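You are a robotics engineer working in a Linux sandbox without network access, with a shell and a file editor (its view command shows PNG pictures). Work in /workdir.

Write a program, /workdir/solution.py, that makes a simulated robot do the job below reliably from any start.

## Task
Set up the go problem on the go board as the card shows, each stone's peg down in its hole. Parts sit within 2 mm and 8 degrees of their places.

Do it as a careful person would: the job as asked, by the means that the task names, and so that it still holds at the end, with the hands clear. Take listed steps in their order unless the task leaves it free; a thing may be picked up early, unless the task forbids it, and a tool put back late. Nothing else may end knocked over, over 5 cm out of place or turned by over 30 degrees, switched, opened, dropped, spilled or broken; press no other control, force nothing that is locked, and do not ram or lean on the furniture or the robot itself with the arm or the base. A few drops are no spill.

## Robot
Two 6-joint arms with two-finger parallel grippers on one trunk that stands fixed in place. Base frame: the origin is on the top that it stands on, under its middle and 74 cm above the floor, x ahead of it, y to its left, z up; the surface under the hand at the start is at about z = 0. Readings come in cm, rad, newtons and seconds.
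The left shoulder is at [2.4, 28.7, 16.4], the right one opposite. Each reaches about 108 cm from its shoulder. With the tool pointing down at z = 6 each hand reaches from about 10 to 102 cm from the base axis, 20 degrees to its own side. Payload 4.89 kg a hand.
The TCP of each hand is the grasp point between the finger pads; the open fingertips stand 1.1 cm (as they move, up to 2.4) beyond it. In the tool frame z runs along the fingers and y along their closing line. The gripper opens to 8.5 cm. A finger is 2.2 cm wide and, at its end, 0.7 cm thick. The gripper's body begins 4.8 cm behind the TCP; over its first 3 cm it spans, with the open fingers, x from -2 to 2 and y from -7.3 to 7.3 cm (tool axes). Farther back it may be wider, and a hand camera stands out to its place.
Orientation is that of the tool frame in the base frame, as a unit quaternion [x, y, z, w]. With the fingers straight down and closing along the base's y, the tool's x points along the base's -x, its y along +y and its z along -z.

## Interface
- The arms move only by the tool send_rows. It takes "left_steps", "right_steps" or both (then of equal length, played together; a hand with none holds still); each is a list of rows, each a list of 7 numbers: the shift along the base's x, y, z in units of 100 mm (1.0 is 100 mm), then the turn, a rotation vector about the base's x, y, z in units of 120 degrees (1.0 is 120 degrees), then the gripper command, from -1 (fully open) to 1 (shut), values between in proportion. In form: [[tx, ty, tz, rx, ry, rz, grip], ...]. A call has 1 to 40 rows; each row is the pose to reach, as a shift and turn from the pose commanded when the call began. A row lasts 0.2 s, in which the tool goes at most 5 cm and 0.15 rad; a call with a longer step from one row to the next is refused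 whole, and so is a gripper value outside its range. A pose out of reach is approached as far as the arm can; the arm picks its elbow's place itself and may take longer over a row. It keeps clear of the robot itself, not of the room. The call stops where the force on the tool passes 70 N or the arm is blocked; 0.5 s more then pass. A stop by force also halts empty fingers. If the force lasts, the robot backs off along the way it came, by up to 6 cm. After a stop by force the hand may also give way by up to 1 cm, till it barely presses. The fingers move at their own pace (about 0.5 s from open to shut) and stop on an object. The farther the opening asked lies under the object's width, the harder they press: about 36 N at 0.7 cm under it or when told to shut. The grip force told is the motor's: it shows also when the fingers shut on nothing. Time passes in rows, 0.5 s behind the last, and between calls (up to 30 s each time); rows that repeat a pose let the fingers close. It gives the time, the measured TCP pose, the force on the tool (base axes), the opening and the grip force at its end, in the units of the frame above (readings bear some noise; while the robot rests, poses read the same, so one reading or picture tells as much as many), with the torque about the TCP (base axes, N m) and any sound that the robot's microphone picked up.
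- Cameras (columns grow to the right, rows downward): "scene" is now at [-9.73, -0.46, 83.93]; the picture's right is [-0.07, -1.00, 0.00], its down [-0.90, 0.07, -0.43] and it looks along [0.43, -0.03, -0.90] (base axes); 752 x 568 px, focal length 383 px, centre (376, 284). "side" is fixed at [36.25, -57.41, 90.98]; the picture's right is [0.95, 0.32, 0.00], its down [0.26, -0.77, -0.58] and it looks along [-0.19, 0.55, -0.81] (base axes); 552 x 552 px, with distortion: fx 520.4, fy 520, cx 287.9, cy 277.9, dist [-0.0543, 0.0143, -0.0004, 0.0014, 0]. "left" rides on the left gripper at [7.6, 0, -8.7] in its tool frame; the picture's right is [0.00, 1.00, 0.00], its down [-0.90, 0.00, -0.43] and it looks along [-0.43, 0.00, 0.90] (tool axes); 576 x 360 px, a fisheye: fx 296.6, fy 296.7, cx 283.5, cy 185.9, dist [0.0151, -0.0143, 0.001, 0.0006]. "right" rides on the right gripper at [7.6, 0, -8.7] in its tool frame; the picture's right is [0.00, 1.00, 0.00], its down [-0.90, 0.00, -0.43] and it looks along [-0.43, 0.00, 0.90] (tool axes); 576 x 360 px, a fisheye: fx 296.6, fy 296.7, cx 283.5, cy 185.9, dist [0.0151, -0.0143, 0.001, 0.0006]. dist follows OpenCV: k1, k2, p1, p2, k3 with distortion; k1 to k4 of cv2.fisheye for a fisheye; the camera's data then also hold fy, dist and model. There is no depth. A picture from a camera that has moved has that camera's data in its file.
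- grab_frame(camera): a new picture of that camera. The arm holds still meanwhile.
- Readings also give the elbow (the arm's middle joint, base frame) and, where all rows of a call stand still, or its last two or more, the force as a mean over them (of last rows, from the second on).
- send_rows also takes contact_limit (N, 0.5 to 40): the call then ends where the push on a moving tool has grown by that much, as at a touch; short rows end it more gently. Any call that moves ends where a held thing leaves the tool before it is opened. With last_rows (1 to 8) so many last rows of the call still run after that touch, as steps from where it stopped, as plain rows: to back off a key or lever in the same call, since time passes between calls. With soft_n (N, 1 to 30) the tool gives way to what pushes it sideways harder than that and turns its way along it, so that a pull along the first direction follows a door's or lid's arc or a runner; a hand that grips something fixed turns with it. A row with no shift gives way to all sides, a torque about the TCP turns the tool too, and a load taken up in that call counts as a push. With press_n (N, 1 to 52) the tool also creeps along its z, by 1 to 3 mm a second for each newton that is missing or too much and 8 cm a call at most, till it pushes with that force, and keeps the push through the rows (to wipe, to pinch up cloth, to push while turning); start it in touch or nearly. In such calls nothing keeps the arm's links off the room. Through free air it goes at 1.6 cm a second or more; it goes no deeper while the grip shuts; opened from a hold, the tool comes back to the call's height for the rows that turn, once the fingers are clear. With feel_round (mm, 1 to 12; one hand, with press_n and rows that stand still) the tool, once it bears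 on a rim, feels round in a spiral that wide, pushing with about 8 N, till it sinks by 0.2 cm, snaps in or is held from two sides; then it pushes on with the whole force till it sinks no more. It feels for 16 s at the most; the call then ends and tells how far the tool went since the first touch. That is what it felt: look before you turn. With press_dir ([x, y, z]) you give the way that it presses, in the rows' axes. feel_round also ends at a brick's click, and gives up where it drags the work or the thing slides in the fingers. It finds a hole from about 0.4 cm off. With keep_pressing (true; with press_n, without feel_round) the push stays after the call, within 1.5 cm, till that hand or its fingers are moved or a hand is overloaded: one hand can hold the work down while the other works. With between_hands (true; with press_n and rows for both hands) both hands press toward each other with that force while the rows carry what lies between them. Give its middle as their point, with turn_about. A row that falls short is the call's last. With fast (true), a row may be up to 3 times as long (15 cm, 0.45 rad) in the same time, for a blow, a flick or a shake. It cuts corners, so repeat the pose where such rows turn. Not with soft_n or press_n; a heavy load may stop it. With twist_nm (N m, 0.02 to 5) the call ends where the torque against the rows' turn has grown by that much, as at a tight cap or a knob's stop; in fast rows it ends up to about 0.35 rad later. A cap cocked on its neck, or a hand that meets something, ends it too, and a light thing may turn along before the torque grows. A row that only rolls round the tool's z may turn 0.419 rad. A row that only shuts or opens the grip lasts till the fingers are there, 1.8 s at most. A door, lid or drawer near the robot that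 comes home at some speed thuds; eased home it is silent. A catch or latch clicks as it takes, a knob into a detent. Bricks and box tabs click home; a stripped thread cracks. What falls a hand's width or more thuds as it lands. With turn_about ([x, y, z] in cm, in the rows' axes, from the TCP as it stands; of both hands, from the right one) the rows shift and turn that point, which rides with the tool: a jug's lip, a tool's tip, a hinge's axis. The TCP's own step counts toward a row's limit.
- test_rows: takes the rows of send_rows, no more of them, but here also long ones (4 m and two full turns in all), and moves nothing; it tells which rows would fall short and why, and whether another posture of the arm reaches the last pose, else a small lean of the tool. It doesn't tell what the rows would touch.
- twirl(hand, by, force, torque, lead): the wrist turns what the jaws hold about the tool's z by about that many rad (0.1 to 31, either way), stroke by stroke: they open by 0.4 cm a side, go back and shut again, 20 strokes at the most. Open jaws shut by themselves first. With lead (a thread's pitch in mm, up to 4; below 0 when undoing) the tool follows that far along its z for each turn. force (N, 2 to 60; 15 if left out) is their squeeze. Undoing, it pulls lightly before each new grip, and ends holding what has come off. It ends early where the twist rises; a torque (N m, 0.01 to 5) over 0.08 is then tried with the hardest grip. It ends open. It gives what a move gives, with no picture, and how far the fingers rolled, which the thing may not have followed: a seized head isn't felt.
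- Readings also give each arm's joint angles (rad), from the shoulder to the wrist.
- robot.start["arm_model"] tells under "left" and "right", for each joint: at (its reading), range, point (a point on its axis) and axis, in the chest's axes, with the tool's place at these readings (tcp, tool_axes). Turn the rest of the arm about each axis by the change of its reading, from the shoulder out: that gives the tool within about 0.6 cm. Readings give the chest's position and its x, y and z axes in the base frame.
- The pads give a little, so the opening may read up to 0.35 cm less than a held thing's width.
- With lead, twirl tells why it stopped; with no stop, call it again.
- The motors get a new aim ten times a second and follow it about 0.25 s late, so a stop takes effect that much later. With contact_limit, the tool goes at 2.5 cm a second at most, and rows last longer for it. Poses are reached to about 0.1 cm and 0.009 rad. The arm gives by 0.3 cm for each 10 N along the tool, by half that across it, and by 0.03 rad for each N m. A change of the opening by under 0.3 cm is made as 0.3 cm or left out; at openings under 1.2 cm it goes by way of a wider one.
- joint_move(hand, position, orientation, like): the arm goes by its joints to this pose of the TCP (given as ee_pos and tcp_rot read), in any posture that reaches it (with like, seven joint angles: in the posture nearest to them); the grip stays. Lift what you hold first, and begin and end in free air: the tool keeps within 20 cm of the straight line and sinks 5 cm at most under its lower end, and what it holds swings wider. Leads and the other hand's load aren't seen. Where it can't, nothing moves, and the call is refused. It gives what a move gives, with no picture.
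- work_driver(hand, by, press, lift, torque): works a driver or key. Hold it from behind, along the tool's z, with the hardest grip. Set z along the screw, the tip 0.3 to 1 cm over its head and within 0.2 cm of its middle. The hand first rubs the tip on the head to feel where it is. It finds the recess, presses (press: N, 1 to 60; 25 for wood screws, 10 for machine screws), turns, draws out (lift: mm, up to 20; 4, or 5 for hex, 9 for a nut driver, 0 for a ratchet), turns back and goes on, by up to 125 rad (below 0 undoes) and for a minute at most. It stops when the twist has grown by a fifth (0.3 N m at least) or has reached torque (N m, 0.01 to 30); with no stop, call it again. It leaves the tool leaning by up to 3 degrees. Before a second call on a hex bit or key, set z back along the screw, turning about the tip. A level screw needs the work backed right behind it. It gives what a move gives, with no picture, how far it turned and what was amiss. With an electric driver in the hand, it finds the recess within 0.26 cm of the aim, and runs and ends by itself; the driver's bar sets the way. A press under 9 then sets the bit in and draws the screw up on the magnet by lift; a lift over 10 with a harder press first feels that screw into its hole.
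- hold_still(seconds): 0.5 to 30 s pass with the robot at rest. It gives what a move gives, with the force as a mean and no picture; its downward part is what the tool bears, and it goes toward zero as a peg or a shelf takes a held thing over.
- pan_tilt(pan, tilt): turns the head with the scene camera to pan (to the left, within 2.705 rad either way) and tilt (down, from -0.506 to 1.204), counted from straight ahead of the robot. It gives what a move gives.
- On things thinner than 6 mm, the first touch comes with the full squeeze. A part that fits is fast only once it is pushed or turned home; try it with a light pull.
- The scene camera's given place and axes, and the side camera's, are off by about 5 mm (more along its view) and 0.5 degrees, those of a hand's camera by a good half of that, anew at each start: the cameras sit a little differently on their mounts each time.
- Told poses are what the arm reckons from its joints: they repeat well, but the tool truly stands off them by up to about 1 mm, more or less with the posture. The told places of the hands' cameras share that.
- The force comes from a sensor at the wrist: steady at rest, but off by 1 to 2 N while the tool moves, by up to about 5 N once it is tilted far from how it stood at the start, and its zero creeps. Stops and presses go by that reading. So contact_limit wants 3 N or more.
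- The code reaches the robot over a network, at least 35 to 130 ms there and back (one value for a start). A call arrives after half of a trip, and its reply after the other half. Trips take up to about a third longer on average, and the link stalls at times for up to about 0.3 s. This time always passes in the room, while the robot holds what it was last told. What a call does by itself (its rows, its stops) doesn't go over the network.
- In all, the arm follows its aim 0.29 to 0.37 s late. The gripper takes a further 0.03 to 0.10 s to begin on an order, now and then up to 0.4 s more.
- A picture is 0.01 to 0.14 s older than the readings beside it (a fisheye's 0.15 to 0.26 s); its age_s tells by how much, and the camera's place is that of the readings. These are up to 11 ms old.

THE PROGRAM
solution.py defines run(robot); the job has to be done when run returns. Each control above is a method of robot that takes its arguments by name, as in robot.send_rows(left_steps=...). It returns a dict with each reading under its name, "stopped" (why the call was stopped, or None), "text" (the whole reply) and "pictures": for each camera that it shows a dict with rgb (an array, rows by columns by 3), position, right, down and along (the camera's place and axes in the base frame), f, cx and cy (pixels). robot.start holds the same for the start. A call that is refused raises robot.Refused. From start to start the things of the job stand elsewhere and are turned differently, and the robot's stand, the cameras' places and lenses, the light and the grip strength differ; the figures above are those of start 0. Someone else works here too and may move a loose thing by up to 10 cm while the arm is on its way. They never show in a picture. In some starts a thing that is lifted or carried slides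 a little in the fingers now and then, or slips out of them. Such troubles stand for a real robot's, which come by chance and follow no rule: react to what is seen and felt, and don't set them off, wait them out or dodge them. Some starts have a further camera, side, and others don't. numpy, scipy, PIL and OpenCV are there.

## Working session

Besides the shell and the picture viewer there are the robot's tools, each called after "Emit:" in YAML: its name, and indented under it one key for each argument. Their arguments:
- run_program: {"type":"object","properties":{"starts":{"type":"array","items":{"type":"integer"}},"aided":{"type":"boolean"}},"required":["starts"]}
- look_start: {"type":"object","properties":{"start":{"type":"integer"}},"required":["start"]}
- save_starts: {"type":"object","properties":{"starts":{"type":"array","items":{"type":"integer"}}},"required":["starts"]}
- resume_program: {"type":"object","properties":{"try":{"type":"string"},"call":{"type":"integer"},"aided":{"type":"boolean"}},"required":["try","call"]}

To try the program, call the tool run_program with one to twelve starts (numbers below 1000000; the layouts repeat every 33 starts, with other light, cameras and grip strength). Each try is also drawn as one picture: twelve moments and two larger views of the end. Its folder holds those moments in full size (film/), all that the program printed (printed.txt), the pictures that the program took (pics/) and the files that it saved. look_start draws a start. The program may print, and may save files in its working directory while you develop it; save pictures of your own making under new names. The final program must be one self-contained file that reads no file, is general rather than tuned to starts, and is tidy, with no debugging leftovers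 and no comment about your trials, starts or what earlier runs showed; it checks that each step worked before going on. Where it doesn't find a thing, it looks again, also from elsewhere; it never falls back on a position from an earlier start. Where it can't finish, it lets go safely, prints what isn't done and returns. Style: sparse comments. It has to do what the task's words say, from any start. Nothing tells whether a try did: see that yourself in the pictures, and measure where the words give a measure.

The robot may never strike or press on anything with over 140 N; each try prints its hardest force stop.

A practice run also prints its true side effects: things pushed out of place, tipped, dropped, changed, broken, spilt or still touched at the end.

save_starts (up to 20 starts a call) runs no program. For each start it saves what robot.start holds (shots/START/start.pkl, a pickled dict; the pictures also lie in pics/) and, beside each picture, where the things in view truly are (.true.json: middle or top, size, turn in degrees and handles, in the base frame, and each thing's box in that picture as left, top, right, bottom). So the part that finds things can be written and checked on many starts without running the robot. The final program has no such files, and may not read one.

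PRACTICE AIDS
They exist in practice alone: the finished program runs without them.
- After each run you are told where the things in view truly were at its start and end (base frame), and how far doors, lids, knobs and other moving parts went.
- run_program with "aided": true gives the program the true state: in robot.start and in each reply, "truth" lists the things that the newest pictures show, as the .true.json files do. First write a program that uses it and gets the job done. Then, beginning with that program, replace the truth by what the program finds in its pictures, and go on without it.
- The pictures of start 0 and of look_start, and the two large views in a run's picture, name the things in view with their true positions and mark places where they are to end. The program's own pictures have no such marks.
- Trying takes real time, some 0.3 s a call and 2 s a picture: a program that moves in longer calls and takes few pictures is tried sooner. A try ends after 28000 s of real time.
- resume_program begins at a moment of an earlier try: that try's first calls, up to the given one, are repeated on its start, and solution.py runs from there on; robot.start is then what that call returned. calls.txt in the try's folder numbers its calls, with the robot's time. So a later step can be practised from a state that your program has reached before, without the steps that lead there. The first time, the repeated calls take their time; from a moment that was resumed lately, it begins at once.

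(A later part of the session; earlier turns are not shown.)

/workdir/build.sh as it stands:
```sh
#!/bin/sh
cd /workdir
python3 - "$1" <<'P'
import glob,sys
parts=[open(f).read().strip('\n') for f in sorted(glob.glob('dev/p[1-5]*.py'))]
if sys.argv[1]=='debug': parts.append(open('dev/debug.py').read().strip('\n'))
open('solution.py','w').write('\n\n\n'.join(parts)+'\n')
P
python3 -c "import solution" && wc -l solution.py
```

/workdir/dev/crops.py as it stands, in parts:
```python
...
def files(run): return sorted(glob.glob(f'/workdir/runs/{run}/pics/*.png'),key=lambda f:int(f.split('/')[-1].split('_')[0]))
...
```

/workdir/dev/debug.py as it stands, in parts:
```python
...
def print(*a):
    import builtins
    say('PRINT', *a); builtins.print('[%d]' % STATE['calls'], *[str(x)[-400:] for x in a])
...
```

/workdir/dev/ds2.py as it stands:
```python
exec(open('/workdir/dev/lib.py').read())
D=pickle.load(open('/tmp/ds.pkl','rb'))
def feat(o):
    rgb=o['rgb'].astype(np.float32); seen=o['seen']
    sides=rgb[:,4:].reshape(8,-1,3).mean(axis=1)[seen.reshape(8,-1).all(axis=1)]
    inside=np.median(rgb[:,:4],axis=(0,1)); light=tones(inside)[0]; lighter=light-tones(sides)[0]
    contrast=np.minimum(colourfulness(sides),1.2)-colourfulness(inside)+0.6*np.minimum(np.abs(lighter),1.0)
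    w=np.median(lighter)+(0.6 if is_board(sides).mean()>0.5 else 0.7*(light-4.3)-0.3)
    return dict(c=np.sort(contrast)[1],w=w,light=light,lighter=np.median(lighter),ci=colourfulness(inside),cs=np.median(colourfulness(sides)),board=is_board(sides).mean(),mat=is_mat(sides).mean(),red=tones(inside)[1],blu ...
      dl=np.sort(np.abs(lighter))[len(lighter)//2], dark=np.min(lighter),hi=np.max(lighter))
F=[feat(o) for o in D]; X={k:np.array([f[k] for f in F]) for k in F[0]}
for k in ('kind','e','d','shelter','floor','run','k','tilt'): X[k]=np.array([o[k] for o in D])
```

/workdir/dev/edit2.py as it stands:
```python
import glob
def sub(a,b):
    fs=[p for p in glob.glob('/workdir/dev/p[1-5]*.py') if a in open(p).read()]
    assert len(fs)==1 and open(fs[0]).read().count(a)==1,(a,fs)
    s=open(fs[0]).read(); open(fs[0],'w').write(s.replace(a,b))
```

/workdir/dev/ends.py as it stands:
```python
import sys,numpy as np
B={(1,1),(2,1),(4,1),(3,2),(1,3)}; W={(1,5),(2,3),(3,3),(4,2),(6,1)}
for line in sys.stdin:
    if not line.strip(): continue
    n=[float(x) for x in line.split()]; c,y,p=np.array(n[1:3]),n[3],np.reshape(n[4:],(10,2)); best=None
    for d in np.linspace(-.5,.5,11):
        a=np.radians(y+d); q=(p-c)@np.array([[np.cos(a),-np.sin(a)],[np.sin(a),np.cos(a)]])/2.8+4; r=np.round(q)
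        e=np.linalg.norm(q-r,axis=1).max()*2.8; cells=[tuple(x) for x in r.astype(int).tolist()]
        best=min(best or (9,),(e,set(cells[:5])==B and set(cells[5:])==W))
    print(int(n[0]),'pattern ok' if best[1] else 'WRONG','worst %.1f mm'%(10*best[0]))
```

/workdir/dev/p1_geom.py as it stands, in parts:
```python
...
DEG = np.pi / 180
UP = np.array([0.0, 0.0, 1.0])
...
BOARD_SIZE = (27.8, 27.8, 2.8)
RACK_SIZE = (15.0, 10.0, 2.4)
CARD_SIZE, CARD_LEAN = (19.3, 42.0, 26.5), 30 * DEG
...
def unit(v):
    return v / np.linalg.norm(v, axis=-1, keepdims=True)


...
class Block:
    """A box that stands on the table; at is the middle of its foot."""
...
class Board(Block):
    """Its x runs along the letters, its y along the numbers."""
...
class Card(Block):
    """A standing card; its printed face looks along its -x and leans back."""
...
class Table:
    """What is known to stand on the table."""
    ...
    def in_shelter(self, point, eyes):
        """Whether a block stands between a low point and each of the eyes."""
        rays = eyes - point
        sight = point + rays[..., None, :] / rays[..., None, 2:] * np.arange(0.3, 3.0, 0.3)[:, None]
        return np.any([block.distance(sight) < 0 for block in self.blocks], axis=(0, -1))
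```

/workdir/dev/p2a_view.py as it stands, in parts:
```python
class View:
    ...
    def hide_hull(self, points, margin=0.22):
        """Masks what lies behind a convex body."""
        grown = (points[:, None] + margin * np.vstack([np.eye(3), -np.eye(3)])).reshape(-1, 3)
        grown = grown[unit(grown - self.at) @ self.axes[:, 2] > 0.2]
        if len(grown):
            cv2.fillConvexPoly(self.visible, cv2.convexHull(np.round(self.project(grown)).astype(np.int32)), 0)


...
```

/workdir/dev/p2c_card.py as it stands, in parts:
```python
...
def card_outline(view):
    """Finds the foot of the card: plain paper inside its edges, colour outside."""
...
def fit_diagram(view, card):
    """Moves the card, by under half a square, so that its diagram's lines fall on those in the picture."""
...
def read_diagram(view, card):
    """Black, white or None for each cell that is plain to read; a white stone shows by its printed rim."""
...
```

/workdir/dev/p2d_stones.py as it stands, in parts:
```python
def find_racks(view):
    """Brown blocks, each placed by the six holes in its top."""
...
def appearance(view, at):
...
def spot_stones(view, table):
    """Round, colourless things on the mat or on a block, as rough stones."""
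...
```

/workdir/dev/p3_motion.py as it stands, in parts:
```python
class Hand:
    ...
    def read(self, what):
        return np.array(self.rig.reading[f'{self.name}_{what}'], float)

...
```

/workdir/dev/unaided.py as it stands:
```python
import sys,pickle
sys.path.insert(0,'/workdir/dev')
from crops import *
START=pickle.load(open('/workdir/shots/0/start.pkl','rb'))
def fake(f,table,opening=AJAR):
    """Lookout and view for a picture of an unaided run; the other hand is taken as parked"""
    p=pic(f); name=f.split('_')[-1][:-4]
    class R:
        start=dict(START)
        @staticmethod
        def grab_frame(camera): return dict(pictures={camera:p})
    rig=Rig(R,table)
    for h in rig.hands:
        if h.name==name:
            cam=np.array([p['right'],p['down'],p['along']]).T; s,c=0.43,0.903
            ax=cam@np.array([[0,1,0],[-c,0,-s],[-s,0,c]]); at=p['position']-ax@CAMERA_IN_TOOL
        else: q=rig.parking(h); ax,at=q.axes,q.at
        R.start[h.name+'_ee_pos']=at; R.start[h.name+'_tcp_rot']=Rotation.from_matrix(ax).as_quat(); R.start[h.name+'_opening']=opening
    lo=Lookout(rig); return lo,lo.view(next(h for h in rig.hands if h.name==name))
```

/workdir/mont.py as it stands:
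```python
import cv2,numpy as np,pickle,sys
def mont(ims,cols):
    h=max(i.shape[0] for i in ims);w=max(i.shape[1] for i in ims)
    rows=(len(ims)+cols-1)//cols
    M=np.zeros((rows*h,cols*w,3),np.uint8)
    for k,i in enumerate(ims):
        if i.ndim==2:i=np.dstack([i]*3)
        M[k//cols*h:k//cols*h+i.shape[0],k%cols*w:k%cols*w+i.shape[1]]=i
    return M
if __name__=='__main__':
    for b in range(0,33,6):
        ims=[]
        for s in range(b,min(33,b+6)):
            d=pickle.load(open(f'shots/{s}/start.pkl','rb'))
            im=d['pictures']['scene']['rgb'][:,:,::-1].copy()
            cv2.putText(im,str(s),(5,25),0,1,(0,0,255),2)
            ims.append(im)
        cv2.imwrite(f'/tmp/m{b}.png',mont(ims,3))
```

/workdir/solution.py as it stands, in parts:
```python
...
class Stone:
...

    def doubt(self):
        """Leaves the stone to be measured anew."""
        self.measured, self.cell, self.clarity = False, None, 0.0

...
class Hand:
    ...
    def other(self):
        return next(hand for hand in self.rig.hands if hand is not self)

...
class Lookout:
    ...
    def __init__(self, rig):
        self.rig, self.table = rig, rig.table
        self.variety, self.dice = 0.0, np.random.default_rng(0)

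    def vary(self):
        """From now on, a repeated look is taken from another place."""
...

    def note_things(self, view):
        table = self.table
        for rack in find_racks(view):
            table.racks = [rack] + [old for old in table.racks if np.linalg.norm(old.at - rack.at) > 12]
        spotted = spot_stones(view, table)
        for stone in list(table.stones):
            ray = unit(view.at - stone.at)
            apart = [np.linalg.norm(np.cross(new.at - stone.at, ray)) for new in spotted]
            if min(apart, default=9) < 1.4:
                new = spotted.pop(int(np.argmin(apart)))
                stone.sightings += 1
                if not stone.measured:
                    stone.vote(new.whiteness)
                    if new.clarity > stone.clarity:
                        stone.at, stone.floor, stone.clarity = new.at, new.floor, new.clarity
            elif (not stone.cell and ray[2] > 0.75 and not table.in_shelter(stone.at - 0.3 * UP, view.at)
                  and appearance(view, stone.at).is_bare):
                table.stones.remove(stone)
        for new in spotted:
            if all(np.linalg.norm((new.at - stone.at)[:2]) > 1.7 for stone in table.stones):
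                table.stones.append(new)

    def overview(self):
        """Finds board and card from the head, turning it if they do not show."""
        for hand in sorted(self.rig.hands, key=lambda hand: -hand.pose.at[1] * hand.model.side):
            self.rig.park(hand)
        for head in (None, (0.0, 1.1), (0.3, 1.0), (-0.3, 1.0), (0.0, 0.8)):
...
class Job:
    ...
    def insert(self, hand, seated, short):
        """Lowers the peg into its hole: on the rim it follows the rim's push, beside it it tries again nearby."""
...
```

```bash
cd /workdir && cat > dev/t5019.py <<'E'
exec(open('/workdir/dev/unaided.py').read())
T=Table(); T.board=Board(np.array([33.4,-5,0.]),-90*DEG,BOARD_SIZE); T.card=Card(np.array([60.3,-6.2,0.]),-1*DEG,CARD_SIZE); T.racks=[Block(np.array([25.5,-31,0.]),-90*DEG,RACK_SIZE)]
fs=files('024_start5019')
sel=[f for f in fs if 1110<=int(f.split('/')[-1].split('_')[0])<=1140]
true=np.array([25.9,-40.2,1.1])
for f in sel:
    lo,v=fake(f,T)
    v.hide_hull(T.card.face_points,0.6)
    for r in find_racks(v): T.racks=[r]
    sp=[s for s in spot_stones(v,T) if np.linalg.norm(s.at-true)<4]
    print(f.split('/')[-1],'cam',v.at,'e%.2f'%unit(v.at-true)[2],'spotted',[(s.at,s.colour) for s in sp], 'rack',T.racks[0].at)
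    for at in (true,true+[0,0.4,0],true+[0,0.2,0],true+[0.2,0,0],true+[-0.2,0,0],true+[0,-0.2,0]):
        a=appearance(v,at); print('     ',at,np.array(a),a.is_bare,'shelter',T.in_shelter(at-0.3*UP,v.at))
E
python3 dev/t5019.py
```

```text
1112_right.png cam [ 26.88 -40.44  29.91] e1.00 spotted [(array([ 25.98, -40.14,   1.1 ]), 'white')] rack [ 25.5 -31.    0. ]
      [ 25.9 -40.2   1.1] [ 1.19  1.99 -0.08  0.88] False shelter False
      [ 25.9 -39.8   1.1] [ 0.86  1.94 -0.05  0.62] False shelter False
      [ 25.9 -40.    1.1] [ 1.15  1.97 -0.08  0.88] False shelter False
      [ 26.1 -40.2   1.1] [ 1.07  1.9  -0.07  1.  ] False shelter False
      [ 25.7 -40.2   1.1] [ 1.03  1.97 -0.08  0.75] False shelter False
      [ 25.9 -40.4   1.1] [ 1.04  2.01 -0.07  0.75] False shelter False
1115_right.png cam [35.58 -4.96 37.77] e0.71 spotted [] rack [ 25.38 -31.08   0.  ]
      [ 25.9 -40.2   1.1] [ 0.04  0.66 -0.16  0.  ] True shelter False
      [ 25.9 -39.8   1.1] [ 0.06  0.42 -0.24  0.  ] True shelter True
      [ 25.9 -40.    1.1] [ 0.17  0.46 -0.34  0.  ] False shelter True
      [ 26.1 -40.2   1.1] [ 0.13  0.49 -0.28  0.12] False shelter False
      [ 25.7 -40.2   1.1] [ 0.06  0.81 -0.15  0.  ] True shelter False
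      [ 25.9 -40.4   1.1] [ 0.06  0.92 -0.1   0.12] True shelter False
1118_right.png cam [ 27.42 -46.43  17.49] e0.93 spotted [(array([ 25.92, -39.83,   1.1 ]), 'white')] rack [ 25.5 -31.    0. ]
      [ 25.9 -40.2   1.1] [ 1.08  2.23 -0.08  0.62] False shelter False
      [ 25.9 -39.8   1.1] [ 1.22  2.19 -0.07  0.5 ] False shelter False
      [ 25.9 -40.    1.1] [ 1.29  2.22 -0.06  0.62] False shelter False
      [ 26.1 -40.2   1.1] [ 1.22  2.07 -0.07  0.62] False shelter False
      [ 25.7 -40.2   1.1] [ 1.02  2.26 -0.08  0.62] False shelter False
      [ 25.9 -40.4   1.1] [ 0.85  2.16 -0.06  0.62] False shelter False
1121_right.png cam [ 33.82 -32.24  14.62] e0.77 spotted [] rack [ 25.8  -31.01   0.  ]
      [ 25.9 -40.2   1.1] [-0.04  0.92 -0.07  0.  ] True shelter False
      [ 25.9 -39.8   1.1] [-0.15  0.34 -0.08  0.  ] True shelter False
      [ 25.9 -40.    1.1] [-0.09  0.59 -0.11  0.  ] True shelter False
      [ 26.1 -40.2   1.1] [-0.1   0.81 -0.04  0.  ] True shelter False
      [ 25.7 -40.2   1.1] [-0.04  1.05 -0.06  0.  ] True shelter False
      [ 25.9 -40.4   1.1] [ 0.15  1.25 -0.08  0.  ] False shelter False
1125_right.png cam [ 26.93 -40.49  29.87] e1.00 spotted [(array([ 25.88, -40.19,   1.1 ]), 'white')] rack [ 25.8  -31.01   0.  ]
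      [ 25.9 -40.2   1.1] [ 1.17  1.95 -0.07  0.88] False shelter False
      [ 25.9 -39.8   1.1] [ 0.86  1.92 -0.08  0.62] False shelter False
      [ 25.9 -40.    1.1] [ 1.09  1.94 -0.06  0.88] False shelter False
      [ 26.1 -40.2   1.1] [ 1.04  1.85 -0.06  0.88] False shelter False
      [ 25.7 -40.2   1.1] [ 1.07  1.95 -0.08  0.88] False shelter False
      [ 25.9 -40.4   1.1] [ 0.99  1.97 -0.06  0.75] False shelter False
1128_right.png cam [35.57 -4.96 37.91] e0.71 spotted [] rack [ 25.37 -31.08   0.  ]
      [ 25.9 -40.2   1.1] [ 0.06  0.57 -0.2   0.  ] True shelter False
      [ 25.9 -39.8   1.1] [ 0.1   0.39 -0.28  0.  ] False shelter True
      [ 25.9 -40.    1.1] [ 0.05  0.41 -0.23  0.  ] True shelter False
      [ 26.1 -40.2   1.1] [ 0.11  0.39 -0.25  0.  ] False shelter False
      [ 25.7 -40.2   1.1] [ 0.04  0.72 -0.16  0.  ] True shelter False
      [ 25.9 -40.4   1.1] [ 0.03  0.84 -0.09  0.  ] True shelter False
1131_right.png cam [ 27.56 -46.36  17.45] e0.93 spotted [(array([ 26.06, -39.76,   1.1 ]), 'white')] rack [ 25.53 -30.93   0.  ]
      [ 25.9 -40.2   1.1] [ 1.03  2.16 -0.07  0.75] False shelter False
      [ 25.9 -39.8   1.1] [ 1.2   2.14 -0.08  0.62] False shelter False
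      [ 25.9 -40.    1.1] [ 1.18  2.16 -0.08  0.62] False shelter False
      [ 26.1 -40.2   1.1] [ 0.96  2.05 -0.05  0.62] False shelter False
      [ 25.7 -40.2   1.1] [ 1.09  2.15 -0.06  0.75] False shelter False
      [ 25.9 -40.4   1.1] [ 0.77  2.03 -0.06  0.75] False shelter False
1134_right.png cam [ 33.87 -32.15  14.66] e0.77 spotted [] rack [ 25.72 -31.     0.  ]
      [ 25.9 -40.2   1.1] [-0.06  0.93 -0.06  0.  ] True shelter False
      [ 25.9 -39.8   1.1] [-0.13  0.29 -0.05  0.  ] True shelter False
      [ 25.9 -40.    1.1] [-0.15  0.62 -0.06  0.  ] True shelter False
      [ 26.1 -40.2   1.1] [-0.13  0.82 -0.02  0.  ] True shelter False
      [ 25.7 -40.2   1.1] [-0.04  1.04 -0.07  0.  ] True shelter False
      [ 25.9 -40.4   1.1] [ 0.12  1.24 -0.07  0.  ] False shelter False
1137_right.png cam [ 27.06 -40.46  29.87] e1.00 spotted [(array([ 26.01, -40.16,   1.1 ]), 'white')] rack [ 25.72 -31.     0.  ]
      [ 25.9 -40.2   1.1] [ 1.19  1.91 -0.06  0.88] False shelter False
      [ 25.9 -39.8   1.1] [ 0.94  1.85 -0.07  0.62] False shelter False
      [ 25.9 -40.    1.1] [ 1.12  1.89 -0.07  0.88] False shelter False
      [ 26.1 -40.2   1.1] [ 1.06  1.82 -0.06  0.88] False shelter False
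      [ 25.7 -40.2   1.1] [ 1.1   1.9  -0.07  0.88] False shelter False
      [ 25.9 -40.4   1.1] [ 1.05  1.91 -0.06  0.88] False shelter False
1140_right.png cam [35.53 -4.97 37.86] e0.71 spotted [] rack [ 25.38 -31.12   0.  ]
      [ 25.9 -40.2   1.1] [ 0.02  0.56 -0.17  0.  ] True shelter False
      [ 25.9 -39.8   1.1] [ 0.03  0.35 -0.23  0.  ] True shelter True
      [ 25.9 -40.    1.1] [ 0.04  0.37 -0.24  0.  ] True shelter True
      [ 26.1 -40.2   1.1] [ 0.14  0.38 -0.31  0.  ] False shelter False
      [ 25.7 -40.2   1.1] [ 0.04  0.72 -0.16  0.  ] True shelter False
      [ 25.9 -40.4   1.1] [ 0.07  0.83 -0.1   0.  ] True shelter False
```

```bash
cd /workdir && ls -la /tmp/ds.pkl && cat > /tmp/q.py <<'E'
exec(open('/workdir/dev/ds2.py').read())
ok=(X['e']>0.75)&~X['shelter']
for kind in ('black','white','empty','ghost'):
    m=ok&(X['kind']==kind); c,t=X['c'][m],X['ci'][m]
    print(kind,m.sum(),'ground-coloured & flat',((t>0.35)&(c<0.3)).sum(),'colourless & flat',((t<=0.35)&(c<0.08)).sum(),' of which mat>0.2',((t<=0.35)&(c<0.08)&(X['mat'][m]>0.2)).sum(),'neither',(~(((t>0.35)&(c<0.3))|((t<=0.35)&(c<0.08)))).sum())
E
python3 /tmp/q.py
```

```text
-rw-r--r-- 1 agent agent 21437195 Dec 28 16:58 /tmp/ds.pkl
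black 3456 ground-coloured & flat 2 colourless & flat 1  of which mat>0.2 1 neither 3453
white 3108 ground-coloured & flat 7 colourless & flat 2  of which mat>0.2 2 neither 3099
empty 3813 ground-coloured & flat 3693 colourless & flat 62  of which mat>0.2 20 neither 58
ghost 66 ground-coloured & flat 49 colourless & flat 2  of which mat>0.2 2 neither 15
```

```bash
cd /workdir && cp solution.py dev/solution_024.py && python3 - <<'E'
exec(open('dev/edit2.py').read())
sub("""        self.variety, self.dice = 0.0, np.random.default_rng(0)
""","""        self.variety, self.dice = 0.0, np.random.default_rng(0)
        self.vanished = []
""")
sub("""    def note_things(self, view):
        table = self.table
""","""    def note_things(self, view):
        \"\"\"Updates racks and stones; it takes two views of bare ground to give up a stone that was seen twice.\"\"\"
        table = self.table
""")
sub("""                  and appearance(view, stone.at).is_bare):
                table.stones.remove(stone)
        for new in spotted:
            if all(np.linalg.norm((new.at - stone.at)[:2]) > 1.7 for stone in table.stones):
                table.stones.append(new)
""","""                  and appearance(view, stone.at).is_bare):
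                stone.sightings = min(stone.sightings, 2) - 1
                if not stone.sightings:
                    table.stones.remove(stone)
                    self.vanished.insert(0, stone)
        for new in spotted:
            if not any(new.overlaps(stone) for stone in table.stones):
                new.failures = next((old.failures for old in self.vanished if new.overlaps(old)), 0)
                table.stones.append(new)
""")
sub("""    def doubt(self):
""","""    def overlaps(self, other):
        return np.linalg.norm((self.at - other.at)[:2]) < 1.7

    def doubt(self):
""")
E
grep -n "sightings" dev/p[1-5]*.py; ./build.sh; cat runs/024_start5019/calls.txt | sed -n '1,5p;425,470p'
```

```text
dev/p1_geom.py:174:    sightings: int = 1
dev/p5_job.py:80:                stone.sightings += 1
dev/p5_job.py:87:                stone.sightings = min(stone.sightings, 2) - 1
dev/p5_job.py:88:                if not stone.sightings:
dev/p5_job.py:293:            return (urgency + stone.failures + 1.5 * (stone.sightings < 2)
dev/p5_job.py:421:        stone.sightings, stone.failures, stone.whiteness = 2, plan.take.stone.failures, plan.take.stone.whiteness
1787 solution.py
1 1.4 s send_rows
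2 2.8 s send_rows
3 2.8 s test_rows
4 4.6 s send_rows
5 4.7 s test_rows
425 576.1 s send_rows
426 576.1 s grab_frame
427 579.3 s test_rows
428 582.3 s send_rows
429 582.4 s test_rows
430 582.4 s grab_frame
431 583.7 s send_rows
432 585.7 s send_rows
433 587.5 s send_rows
434 589.1 s send_rows
435 589.2 s test_rows
436 591.4 s send_rows
437 591.4 s grab_frame
438 592.9 s send_rows
439 594.3 s send_rows
440 595.2 s send_rows
441 596.2 s send_rows
442 597.2 s send_rows
443 598.3 s send_rows
444 600.1 s send_rows
445 600.2 s grab_frame
446 600.5 s test_rows
447 602.5 s send_rows
448 602.6 s grab_frame
449 603.0 s test_rows
450 608.0 s send_rows
451 610.0 s send_rows
452 610.0 s grab_frame
453 612.0 s test_rows
454 613.3 s send_rows
455 613.4 s test_rows
456 613.5 s grab_frame
457 614.8 s send_rows
458 616.8 s send_rows
459 618.6 s send_rows
460 620.2 s send_rows
461 620.3 s test_rows
462 622.0 s send_rows
463 622.1 s grab_frame
464 623.5 s send_rows
465 624.9 s send_rows
466 626.1 s send_rows
467 627.8 s send_rows
468 627.9 s grab_frame
469 628.3 s test_rows
470 632.3 s send_rows
```

```bash
cd /workdir && grep -n "grab_frame" runs/024_start5019/calls.txt | awk '{print $1}' | cut -d: -f1 | tr '\n' ' ' | cut -c1-2000; echo; ls runs/024_start5019/pics | grep png | sort -n | tr '\n' ' ' | cut -c1-2500; cat runs/024_start5019/printed.txt | uniq -c
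```

```text
7 10 13 16 19 22 25 28 31 34 37 42 45 48 51 54 57 60 63 66 70 73 77 87 90 97 100 104 109 117 129 132 135 139 146 151 154 157 161 168 176 181 184 187 190 195 198 202 209 212 217 222 225 228 231 234 237 241 248 251 254 257 264 270 273 277 287 290 293 296 300 304 311 318 321 324 329 337 340 343 346 349 353 361 368 371 374 378 385 392 395 399 403 410 417 423 426 430 437 445 448 452 456 463 468 473 476 480 484 492 497 503 506 509 512 515 518 521 524 527 530 533 536 539 542 545 548 551 554 557 560 563 566 569 572 575 578 581 584 587 590 593 596 599 602 605 608 611 614 617 620 623 626 629 632 635 638 641 644 647 650 653 656 659 662 665 668 671 674 677 680 683 686 689 692 695 698 701 704 707 710 713 716 719 722 725 728 731 734 737 740 743 746 749 752 755 758 761 764 767 770 773 776 779 782 785 788 791 794 797 800 803 806 809 812 815 818 821 824 827 830 833 836 839 842 845 848 851 854 857 860 863 866 869 872 875 878 881 884 887 890 893 896 899 902 905 908 911 914 917 920 923 926 929 932 935 938 941 944 947 950 953 956 959 962 965 968 971 974 977 980 983 986 989 992 995 998 1001 1004 1007 1010 1013 1016 1019 1022 1025 1028 1031 1034 1037 1040 1043 1046 1049 1052 1055 1058 1061 1064 1067 1070 1073 1076 1079 1082 1085 1088 1091 1094 1097 1100 1103 1106 1109 1112 1115 1118 1121 1124 1127 1130 1133 1136 

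000_left.png 000_right.png 000_scene.png 000_side.png 008_scene.png 011_left.png 015_left.png 018_left.png 022_left.png 025_left.png 029_left.png 032_left.png 036_left.png 039_left.png 043_left.png 049_right.png 053_right.png 056_right.png 060_right.png 063_right.png 067_right.png 070_right.png 074_right.png 077_right.png 082_right.png 086_right.png 091_right.png 103_right.png 106_right.png 115_left.png 119_left.png 124_left.png 130_left.png 139_left.png 153_left.png 156_left.png 160_left.png 164_left.png 172_left.png 177_left.png 181_left.png 184_left.png 188_left.png 196_left.png 205_left.png 210_right.png 214_right.png 217_right.png 220_right.png 226_left.png 229_left.png 233_left.png 241_left.png 244_left.png 250_left.png 255_right.png 258_right.png 261_right.png 265_right.png 268_right.png 271_right.png 275_right.png 283_right.png 286_right.png 289_right.png 292_right.png 300_right.png 306_left.png 310_left.png 314_left.png 325_left.png 328_left.png 331_left.png 334_left.png 339_left.png 343_left.png 351_left.png 358_left.png 361_left.png 365_left.png 370_left.png 379_left.png 382_left.png 385_left.png 388_left.png 391_left.png 396_left.png 404_left.png 411_left.png 415_left.png 418_left.png 422_left.png 429_left.png 437_left.png 440_left.png 444_left.png 449_left.png 456_left.png 463_left.png 470_right.png 473_right.png 477_right.png 484_right.png 492_right.png 496_right.png 500_right.png 504_right.png 511_right.png 516_right.png 522_left.png 525_left.png 529_left.png 533_left.png 542_left.png 547_left.png 553_right.png 556_right.png 559_right.png 562_right.png 566_right.png 569_right.png 572_right.png 575_right.png 578_right.png 581_right.png 584_right.png 587_right.png 590_right.png 593_right.png 597_right.png 600_right.png 603_right.png 606_right.png 609_right.png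 612_right.png 615_right.png 618_right.png 621_right.png 624_right.png 627_right.png 631_right.png 634_right.png 637_right.png 640_right.png 643_right.png 646_right.png 649_right.png 652_right.png 655_right.png 658_right.png 661_right.png 665_right.png 668_right.png 671_right.png 674_right.png 677_right.png 680_right.png 683_right.png 686_right.png 689_right.png 692_right.png 695_right.png 698_right.png 702_right.png 705_right.png 708_right.png 711_right.png 714_right.png 717_right.png 720_right.png 723_right.png 726_right.png 729_right.png 732_right.png 735_right.png 739_right.png 742_right.png 745_right.png 748_right.png 751_right.png 754_right.png 757_right.png 760_right.png 763_right.
      1 Trying again: the stone slipped out.
      2 Trying again: the stone is no longer there.
      2 Trying again: the stone slipped out.
     53 Trying again: the stone is no longer there.
      1 Not done: white on C4.
```

Emit:
resume_program:
  try: "024_start5019"
  call: 520

```text
start 5019: the program ran to its end; ended at 944 s after 176 calls; force stops 0; side effects: none; picture: runs/025_start5019/film.png
truly, at the start (base frame, cm): go board middle [33.4, -5.0, 1.4], turned -90.0 degrees; black go stone middle [33.4, 33.1, 1.1], turned 121.0 degrees; black go stone middle [15.0, 31.7, 1.1], turned 10.0 degrees; black go stone middle [23.4, 33.0, 1.1], turned 149.0 degrees; black go stone middle [13.5, 6.6, 1.1], turned -167.0 degrees; black go stone middle [16.7, 2.2, 1.1], turned 109.0 degrees; white go stone middle [15.3, -21.9, 1.1], turned 28.0 degrees; white go stone middle [17.0, -26.7, 1.1], turned 153.0 degrees; white go stone middle [32.3, -32.2, 1.1], turned 124.0 degrees; white go stone middle [23.0, -21.9, 1.1], turned -169.0 degrees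; white go stone middle [25.9, -40.2, 1.1], turned -116.0 degrees; go problem card middle [60.3, -6.2, 13.3], turned -91.0 degrees; stone rack middle [25.5, -31.0, 1.2], turned -90.0 degrees
truly, at the end (base frame, cm): go board middle [33.4, -5.0, 1.4], turned -90.0 degrees; black go stone middle [25.0, 3.4, 3.0], turned 137.0 degrees; black go stone middle [25.0, -5.0, 3.0], turned 109.0 degrees; black go stone middle [27.8, -2.2, 3.0], turned -56.0 degrees; black go stone middle [25.0, 0.6, 3.0], turned -160.0 degrees; black go stone middle [30.6, 3.4, 3.0], turned 72.0 degrees; white go stone middle [25.0, -10.6, 3.0], turned 34.0 degrees; white go stone middle [27.8, -5.0, 3.0], turned -168.0 degrees; white go stone middle [36.2, 3.4, 3.0], turned 40.0 degrees; white go stone middle [30.6, -2.2, 3.0], turned -71.0 degrees; white go stone middle [30.6, 0.6, 3.0], turned -124.0 degrees
All 10 stones are in their holes.
```

```bash
cd /workdir && python3 dev/crops.py 025_start5019 25.9 -40.2 1.1 /tmp/c.png; echo "5019 33.4 -5.0 -90 25.0 3.4 25.0 -5.0 27.8 -2.2 25.0 0.6 30.6 3.4 25.0 -10.6 27.8 -5.0 36.2 3.4 30.6 -2.2 30.6 0.6" | python3 dev/ends.py
```

```text
11
5019 pattern ok worst 0.0 mm
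```

View /tmp/c.png

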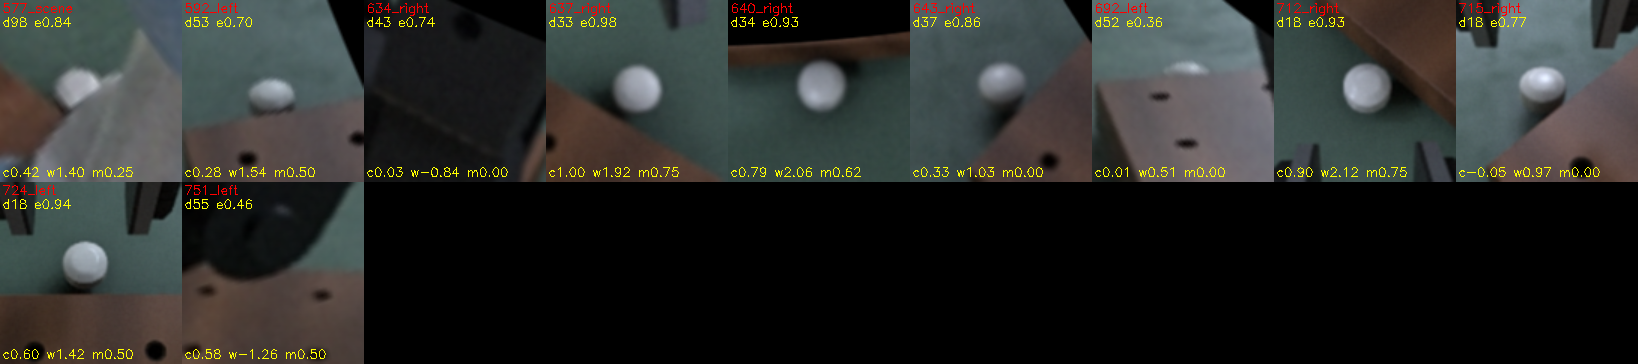

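```bash
cd /workdir && cp solution.py dev/solution_025.py && sed -i 's/min(stone.sightings, 2) - 1/min(stone.sightings, 1) - 1/' solution.py && diff solution.py dev/solution_025.py
```

```text
1340c1340
<                 stone.sightings = min(stone.sightings, 1) - 1
---
>                 stone.sightings = min(stone.sightings, 2) - 1
```

Emit:
resume_program:
  try: "024_start5019"
  call: 520

```text
start 5019: the program ran to its end; ended at 782 s after 76 calls; force stops 0; side effects: none; picture: runs/026_start5019/film.png
truly, at the start (base frame, cm): go board middle [33.4, -5.0, 1.4], turned -90.0 degrees; black go stone middle [33.4, 33.1, 1.1], turned 121.0 degrees; black go stone middle [15.0, 31.7, 1.1], turned 10.0 degrees; black go stone middle [23.4, 33.0, 1.1], turned 149.0 degrees; black go stone middle [13.5, 6.6, 1.1], turned -167.0 degrees; black go stone middle [16.7, 2.2, 1.1], turned 109.0 degrees; white go stone middle [15.3, -21.9, 1.1], turned 28.0 degrees; white go stone middle [17.0, -26.7, 1.1], turned 153.0 degrees; white go stone middle [32.3, -32.2, 1.1], turned 124.0 degrees; white go stone middle [23.0, -21.9, 1.1], turned -169.0 degrees; white go stone middle [25.9, -40.2, 1.1], turned -116.0 degrees; go problem card middle [60.3, -6.2, 13.3], turned -91.0 degrees; stone rack middle [25.5, -31.0, 1.2], turned -90.0 degrees
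truly, at the end (base frame, cm): go board middle [33.4, -5.0, 1.4], turned -90.0 degrees; black go stone middle [25.0, 3.4, 3.0], turned 137.0 degrees; black go stone middle [25.0, -5.0, 3.0], turned 109.0 degrees; black go stone middle [27.8, -2.2, 3.0], turned -56.0 degrees; black go stone middle [25.0, 0.6, 3.0], turned -160.0 degrees; black go stone middle [30.6, 3.4, 3.0], turned 72.0 degrees; white go stone middle [25.0, -10.6, 3.0], turned 34.0 degrees; white go stone middle [27.8, -5.0, 3.0], turned -168.0 degrees; white go stone middle [36.2, 3.4, 3.0], turned 40.0 degrees; white go stone middle [30.6, -2.2, 3.0], turned -71.0 degrees; white go stone middle [25.9, -40.2, 1.1], turned -116.0 degrees
Looking again: the card cannot be read.
Looking again: the card cannot be read.
Looking again: the card cannot be read.
Looking again: the card cannot be read.
Stopping: the board and the card could not be made out.
Not done: the card was not read.
```

```bash
cd /workdir && ./build.sh && cmp solution.py dev/solution_025.py && md5sum solution.py
```

```text
1787 solution.py
dd8e8f837d7f9d1f26355b2d503ba43c  solution.py
```

```bash
cd /workdir && ls runs/026_start5019/pics | grep png | sort -n | tr '\n' ' '; echo; tail -80 runs/026_start5019/calls.txt | tr '\n' ';'; echo; ls runs/025_start5019/pics | grep png | sort -n | tr '\n' ' '; cat mont.py
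```

```text
578_scene.png 581_left.png 584_left.png 587_left.png 590_left.png 593_left.png 596_scene.png 599_right.png 602_right.png 605_right.png 608_right.png 611_right.png 614_scene.png 617_left.png 620_left.png 623_left.png 626_left.png 629_left.png 632_scene.png 635_right.png 638_right.png 641_right.png 644_right.png 647_right.png 
517 711.8 s send_rows;518 711.9 s grab_frame;519 712.2 s test_rows;520 715.2 s send_rows;521 716.2 s send_rows;522 717.9 s send_rows;523 718.0 s test_rows;524 720.8 s send_rows;525 720.9 s grab_frame;526 721.2 s test_rows;527 724.1 s send_rows;528 724.2 s grab_frame;529 724.6 s test_rows;530 726.0 s send_rows;531 726.1 s grab_frame;532 726.5 s test_rows;533 728.1 s send_rows;534 728.1 s grab_frame;535 728.6 s test_rows;536 730.3 s send_rows;537 730.4 s grab_frame;538 730.8 s test_rows;539 732.8 s send_rows;540 732.9 s grab_frame;541 733.3 s test_rows;542 736.2 s send_rows;543 736.3 s grab_frame;544 736.5 s test_rows;545 739.4 s send_rows;546 739.5 s grab_frame;547 739.9 s test_rows;548 741.3 s send_rows;549 741.4 s grab_frame;550 741.9 s test_rows;551 743.4 s send_rows;552 743.5 s grab_frame;553 743.8 s test_rows;554 745.6 s send_rows;555 745.7 s grab_frame;556 746.1 s test_rows;557 748.1 s send_rows;558 748.2 s grab_frame;559 748.5 s test_rows;560 751.5 s send_rows;561 751.6 s grab_frame;562 751.7 s test_rows;563 754.9 s send_rows;564 754.9 s grab_frame;565 755.3 s test_rows;566 756.6 s send_rows;567 756.7 s grab_frame;568 757.1 s test_rows;569 758.6 s send_rows;570 758.7 s grab_frame;571 759.0 s test_rows;572 760.8 s send_rows;573 760.8 s grab_frame;574 761.2 s test_rows;575 763.1 s send_rows;576 763.2 s grab_frame;577 763.6 s test_rows;578 766.5 s send_rows;579 766.6 s grab_frame;580 766.8 s test_rows;581 769.7 s send_rows;582 769.8 s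 grab_frame;583 770.1 s test_rows;584 771.5 s send_rows;585 771.6 s grab_frame;586 771.9 s test_rows;587 773.5 s send_rows;588 773.6 s grab_frame;589 774.0 s test_rows;590 775.8 s send_rows;591 775.9 s grab_frame;592 776.2 s test_rows;593 778.2 s send_rows;594 778.3 s grab_frame;595 778.6 s test_rows;596 781.6 s send_rows;
577_scene.png 580_left.png 583_left.png 586_left.png 589_left.png 592_left.png 595_left.png 598_left.png 601_left.png 604_left.png 607_left.png 610_left.png 614_left.png 619_right.png 622_right.png 625_right.png 628_right.png 631_right.png 634_right.png 637_right.png 640_right.png 643_right.png 647_right.png 650_right.png 654_right.png 657_right.png 660_right.png 663_right.png 666_right.png 669_right.png 672_right.png 675_right.png 679_right.png 686_left.png 689_left.png 692_left.png 695_left.png 698_left.png 701_left.png 704_left.png 707_left.png 712_right.png 715_right.png 724_left.png 731_left.png 734_left.png 741_left.png 744_left.png 747_left.png 751_left.png import cv2,numpy as np,pickle,sys
def mont(ims,cols):
    h=max(i.shape[0] for i in ims);w=max(i.shape[1] for i in ims)
    rows=(len(ims)+cols-1)//cols
    M=np.zeros((rows*h,cols*w,3),np.uint8)
    for k,i in enumerate(ims):
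        if i.ndim==2:i=np.dstack([i]*3)
        M[k//cols*h:k//cols*h+i.shape[0],k%cols*w:k%cols*w+i.shape[1]]=i
    return M
if __name__=='__main__':
    for b in range(0,33,6):
        ims=[]
        for s in range(b,min(33,b+6)):
            d=pickle.load(open(f'shots/{s}/start.pkl','rb'))
            im=d['pictures']['scene']['rgb'][:,:,::-1].copy()
            cv2.putText(im,str(s),(5,25),0,1,(0,0,255),2)
            ims.append(im)
        cv2.imwrite(f'/tmp/m{b}.png',mont(ims,3))
```

View /workdir/runs/026_start5019/film.png

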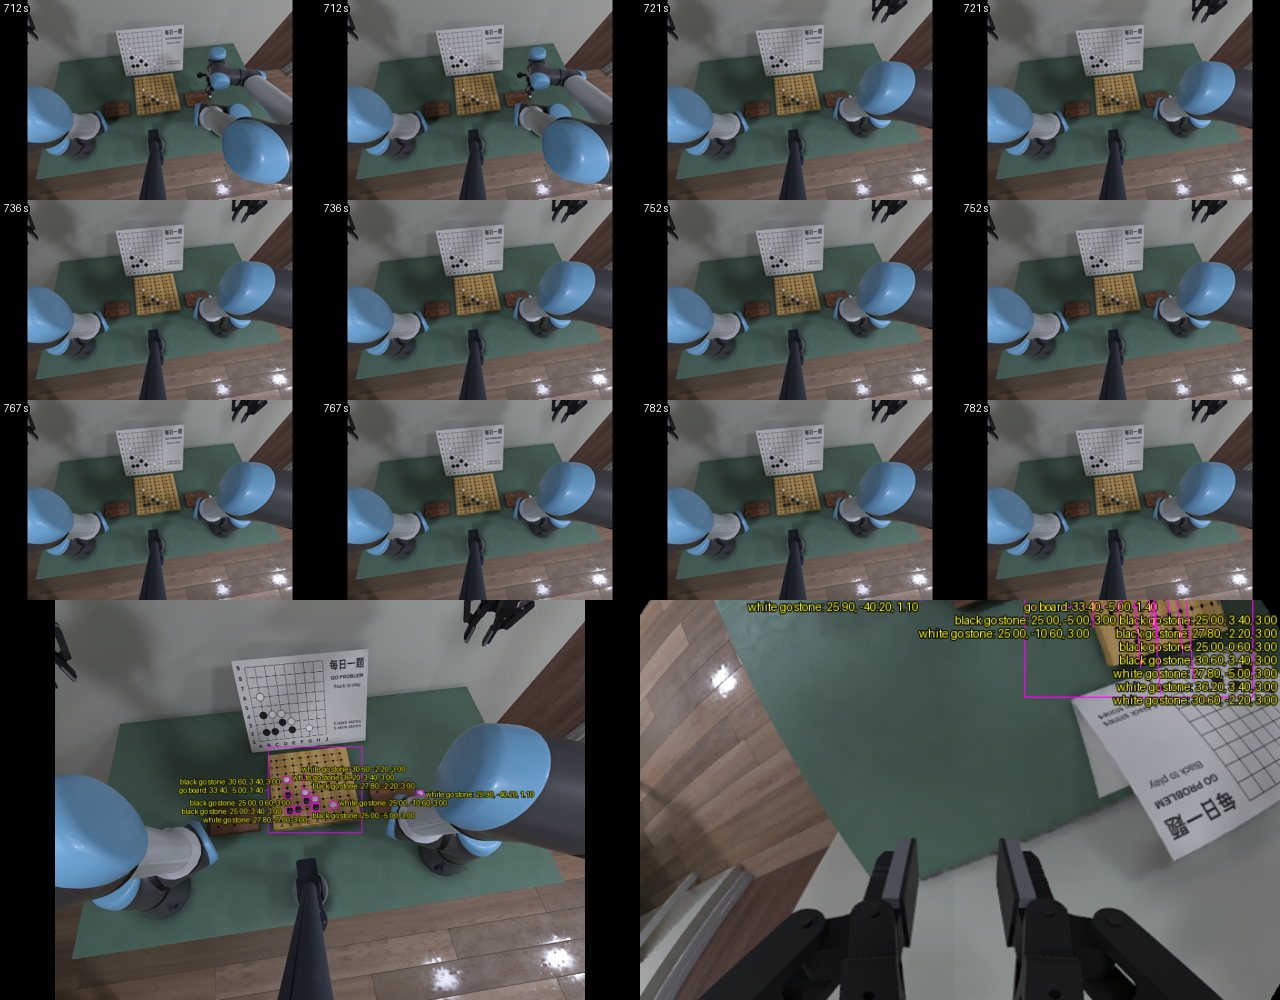

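```bash
cd /workdir && cat > dev/tcard26.py <<'E'
exec(open('/workdir/dev/unaided.py').read())
ims=[]
for run,n in (('026_start5019',12),('025_start5019',6)):
  for f in files(run)[:n]:
    if 'scene' in f: continue
    T=Table(); lo,v=fake(f,T)
    o=card_outline(v); c=o and fit_diagram(v,o)
    r=read_diagram(v,c) if c else None
    miss=[k for k in itertools.product(range(9),repeat=2) if r is not None and k not in r]
    print(f.split('/')[-1],o and (o.at,round(o.yaw/DEG,1)),c and (c.at,round(c.yaw/DEG,1)),'stones',r and sum(bool(x) for x in r.values()),'missing',miss)
    im=v.picture['rgb'][:,:,::-1].copy(); im[v.visible==0]=(im[v.visible==0]*0.6+[0,0,60]).astype(np.uint8)
    if run[:3]=='026': ims.append(im)
cv2.imwrite('/tmp/c.png',mont(ims[:6],3))
E
python3 dev/tcard26.py
```

```text
581_left.png (array([61.19, -6.  ,  0.  ]), np.float64(-1.0)) (array([60.94, -6.03,  0.  ]), np.float64(-1.2)) stones 10 missing [(0, 8), (1, 8), (2, 8), (5, 8), (6, 8), (7, 8)]
584_left.png (array([61.  , -5.81,  0.  ]), np.float64(-1.0)) (array([60.75, -5.99,  0.  ]), np.float64(-0.8)) stones 10 missing [(0, 7), (0, 8), (1, 7), (1, 8), (3, 7), (3, 8), (4, 7), (4, 8), (5, 8)]
587_left.png (array([61.  , -5.81,  0.  ]), np.float64(-0.5)) (array([60.75, -5.91,  0.  ]), np.float64(-0.8)) stones 10 missing [(3, 8), (4, 7), (4, 8), (5, 7), (5, 8), (7, 7), (7, 8), (8, 7), (8, 8)]
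590_left.png (array([60.81, -5.62,  0.  ]), np.float64(-1.0)) (array([60.81, -5.85,  0.  ]), np.float64(-1.0)) stones 10 missing [(1, 8), (2, 8), (6, 8), (7, 8)]
593_left.png (array([60.81, -5.81,  0.  ]), np.float64(-0.5)) (array([60.56, -5.91,  0.  ]), np.float64(-0.8)) stones 10 missing [(1, 8), (2, 8), (3, 8), (5, 8), (6, 8), (7, 8)]
599_right.png (array([60.25, -6.  ,  0.  ]), np.float64(-1.0)) (array([60.15, -6.13,  0.  ]), np.float64(-0.6)) stones 10 missing [(1, 8), (2, 8), (3, 8), (5, 8), (6, 8), (7, 8)]
602_right.png (array([60.25, -6.19,  0.  ]), np.float64(-1.0)) (array([60.15, -6.21,  0.  ]), np.float64(-0.8)) stones 10 missing [(0, 7), (0, 8), (1, 7), (1, 8), (3, 7), (3, 8), (4, 7), (4, 8), (5, 8)]
605_right.png (array([60.06, -6.19,  0.  ]), np.float64(-0.5)) (array([60.14, -6.19,  0.  ]), np.float64(-0.6)) stones 10 missing [(3, 8), (4, 7), (4, 8), (5, 7), (5, 8), (7, 7), (7, 8), (8, 7), (8, 8)]
608_right.png (array([60.06, -6.19,  0.  ]), np.float64(-1.0)) (array([60.16, -6.19,  0.  ]), np.float64(-0.6)) stones 10 missing [(1, 8), (2, 8), (6, 8), (7, 8)]
611_right.png (array([60.06, -6.19,  0.  ]), np.float64(-1.0)) (array([60.24, -6.26,  0.  ]), np.float64(-0.5)) stones 10 missing [(1, 8), (2, 8), (3, 8), (5, 8), (6, 8), (7, 8)]
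580_left.png (array([61.  , -5.81,  0.  ]), np.float64(-1.0)) (array([60.82, -5.96,  0.  ]), np.float64(-0.9)) stones 10 missing [(0, 8), (1, 8), (2, 8), (5, 8), (6, 8), (7, 8)]
583_left.png (array([61.  , -5.81,  0.  ]), np.float64(-1.0)) (array([60.7 , -5.96,  0.  ]), np.float64(-1.0)) stones 10 missing [(0, 7), (0, 8), (1, 7), (1, 8), (3, 7), (3, 8), (4, 7), (4, 8), (5, 8)]
586_left.png (array([61.  , -5.81,  0.  ]), np.float64(-0.5)) (array([60.72, -5.94,  0.  ]), np.float64(-0.9)) stones 10 missing [(3, 8), (4, 7), (4, 8), (5, 7), (5, 8), (7, 7), (7, 8), (8, 7), (8, 8)]
589_left.png (array([60.81, -5.62,  0.  ]), np.float64(-1.0)) (array([60.89, -5.85,  0.  ]), np.float64(-1.0)) stones 10 missing [(1, 8), (2, 8), (6, 8), (7, 8)]
592_left.png (array([60.44, -6.  ,  0.  ]), np.float64(-0.5)) None stones None missing []
```

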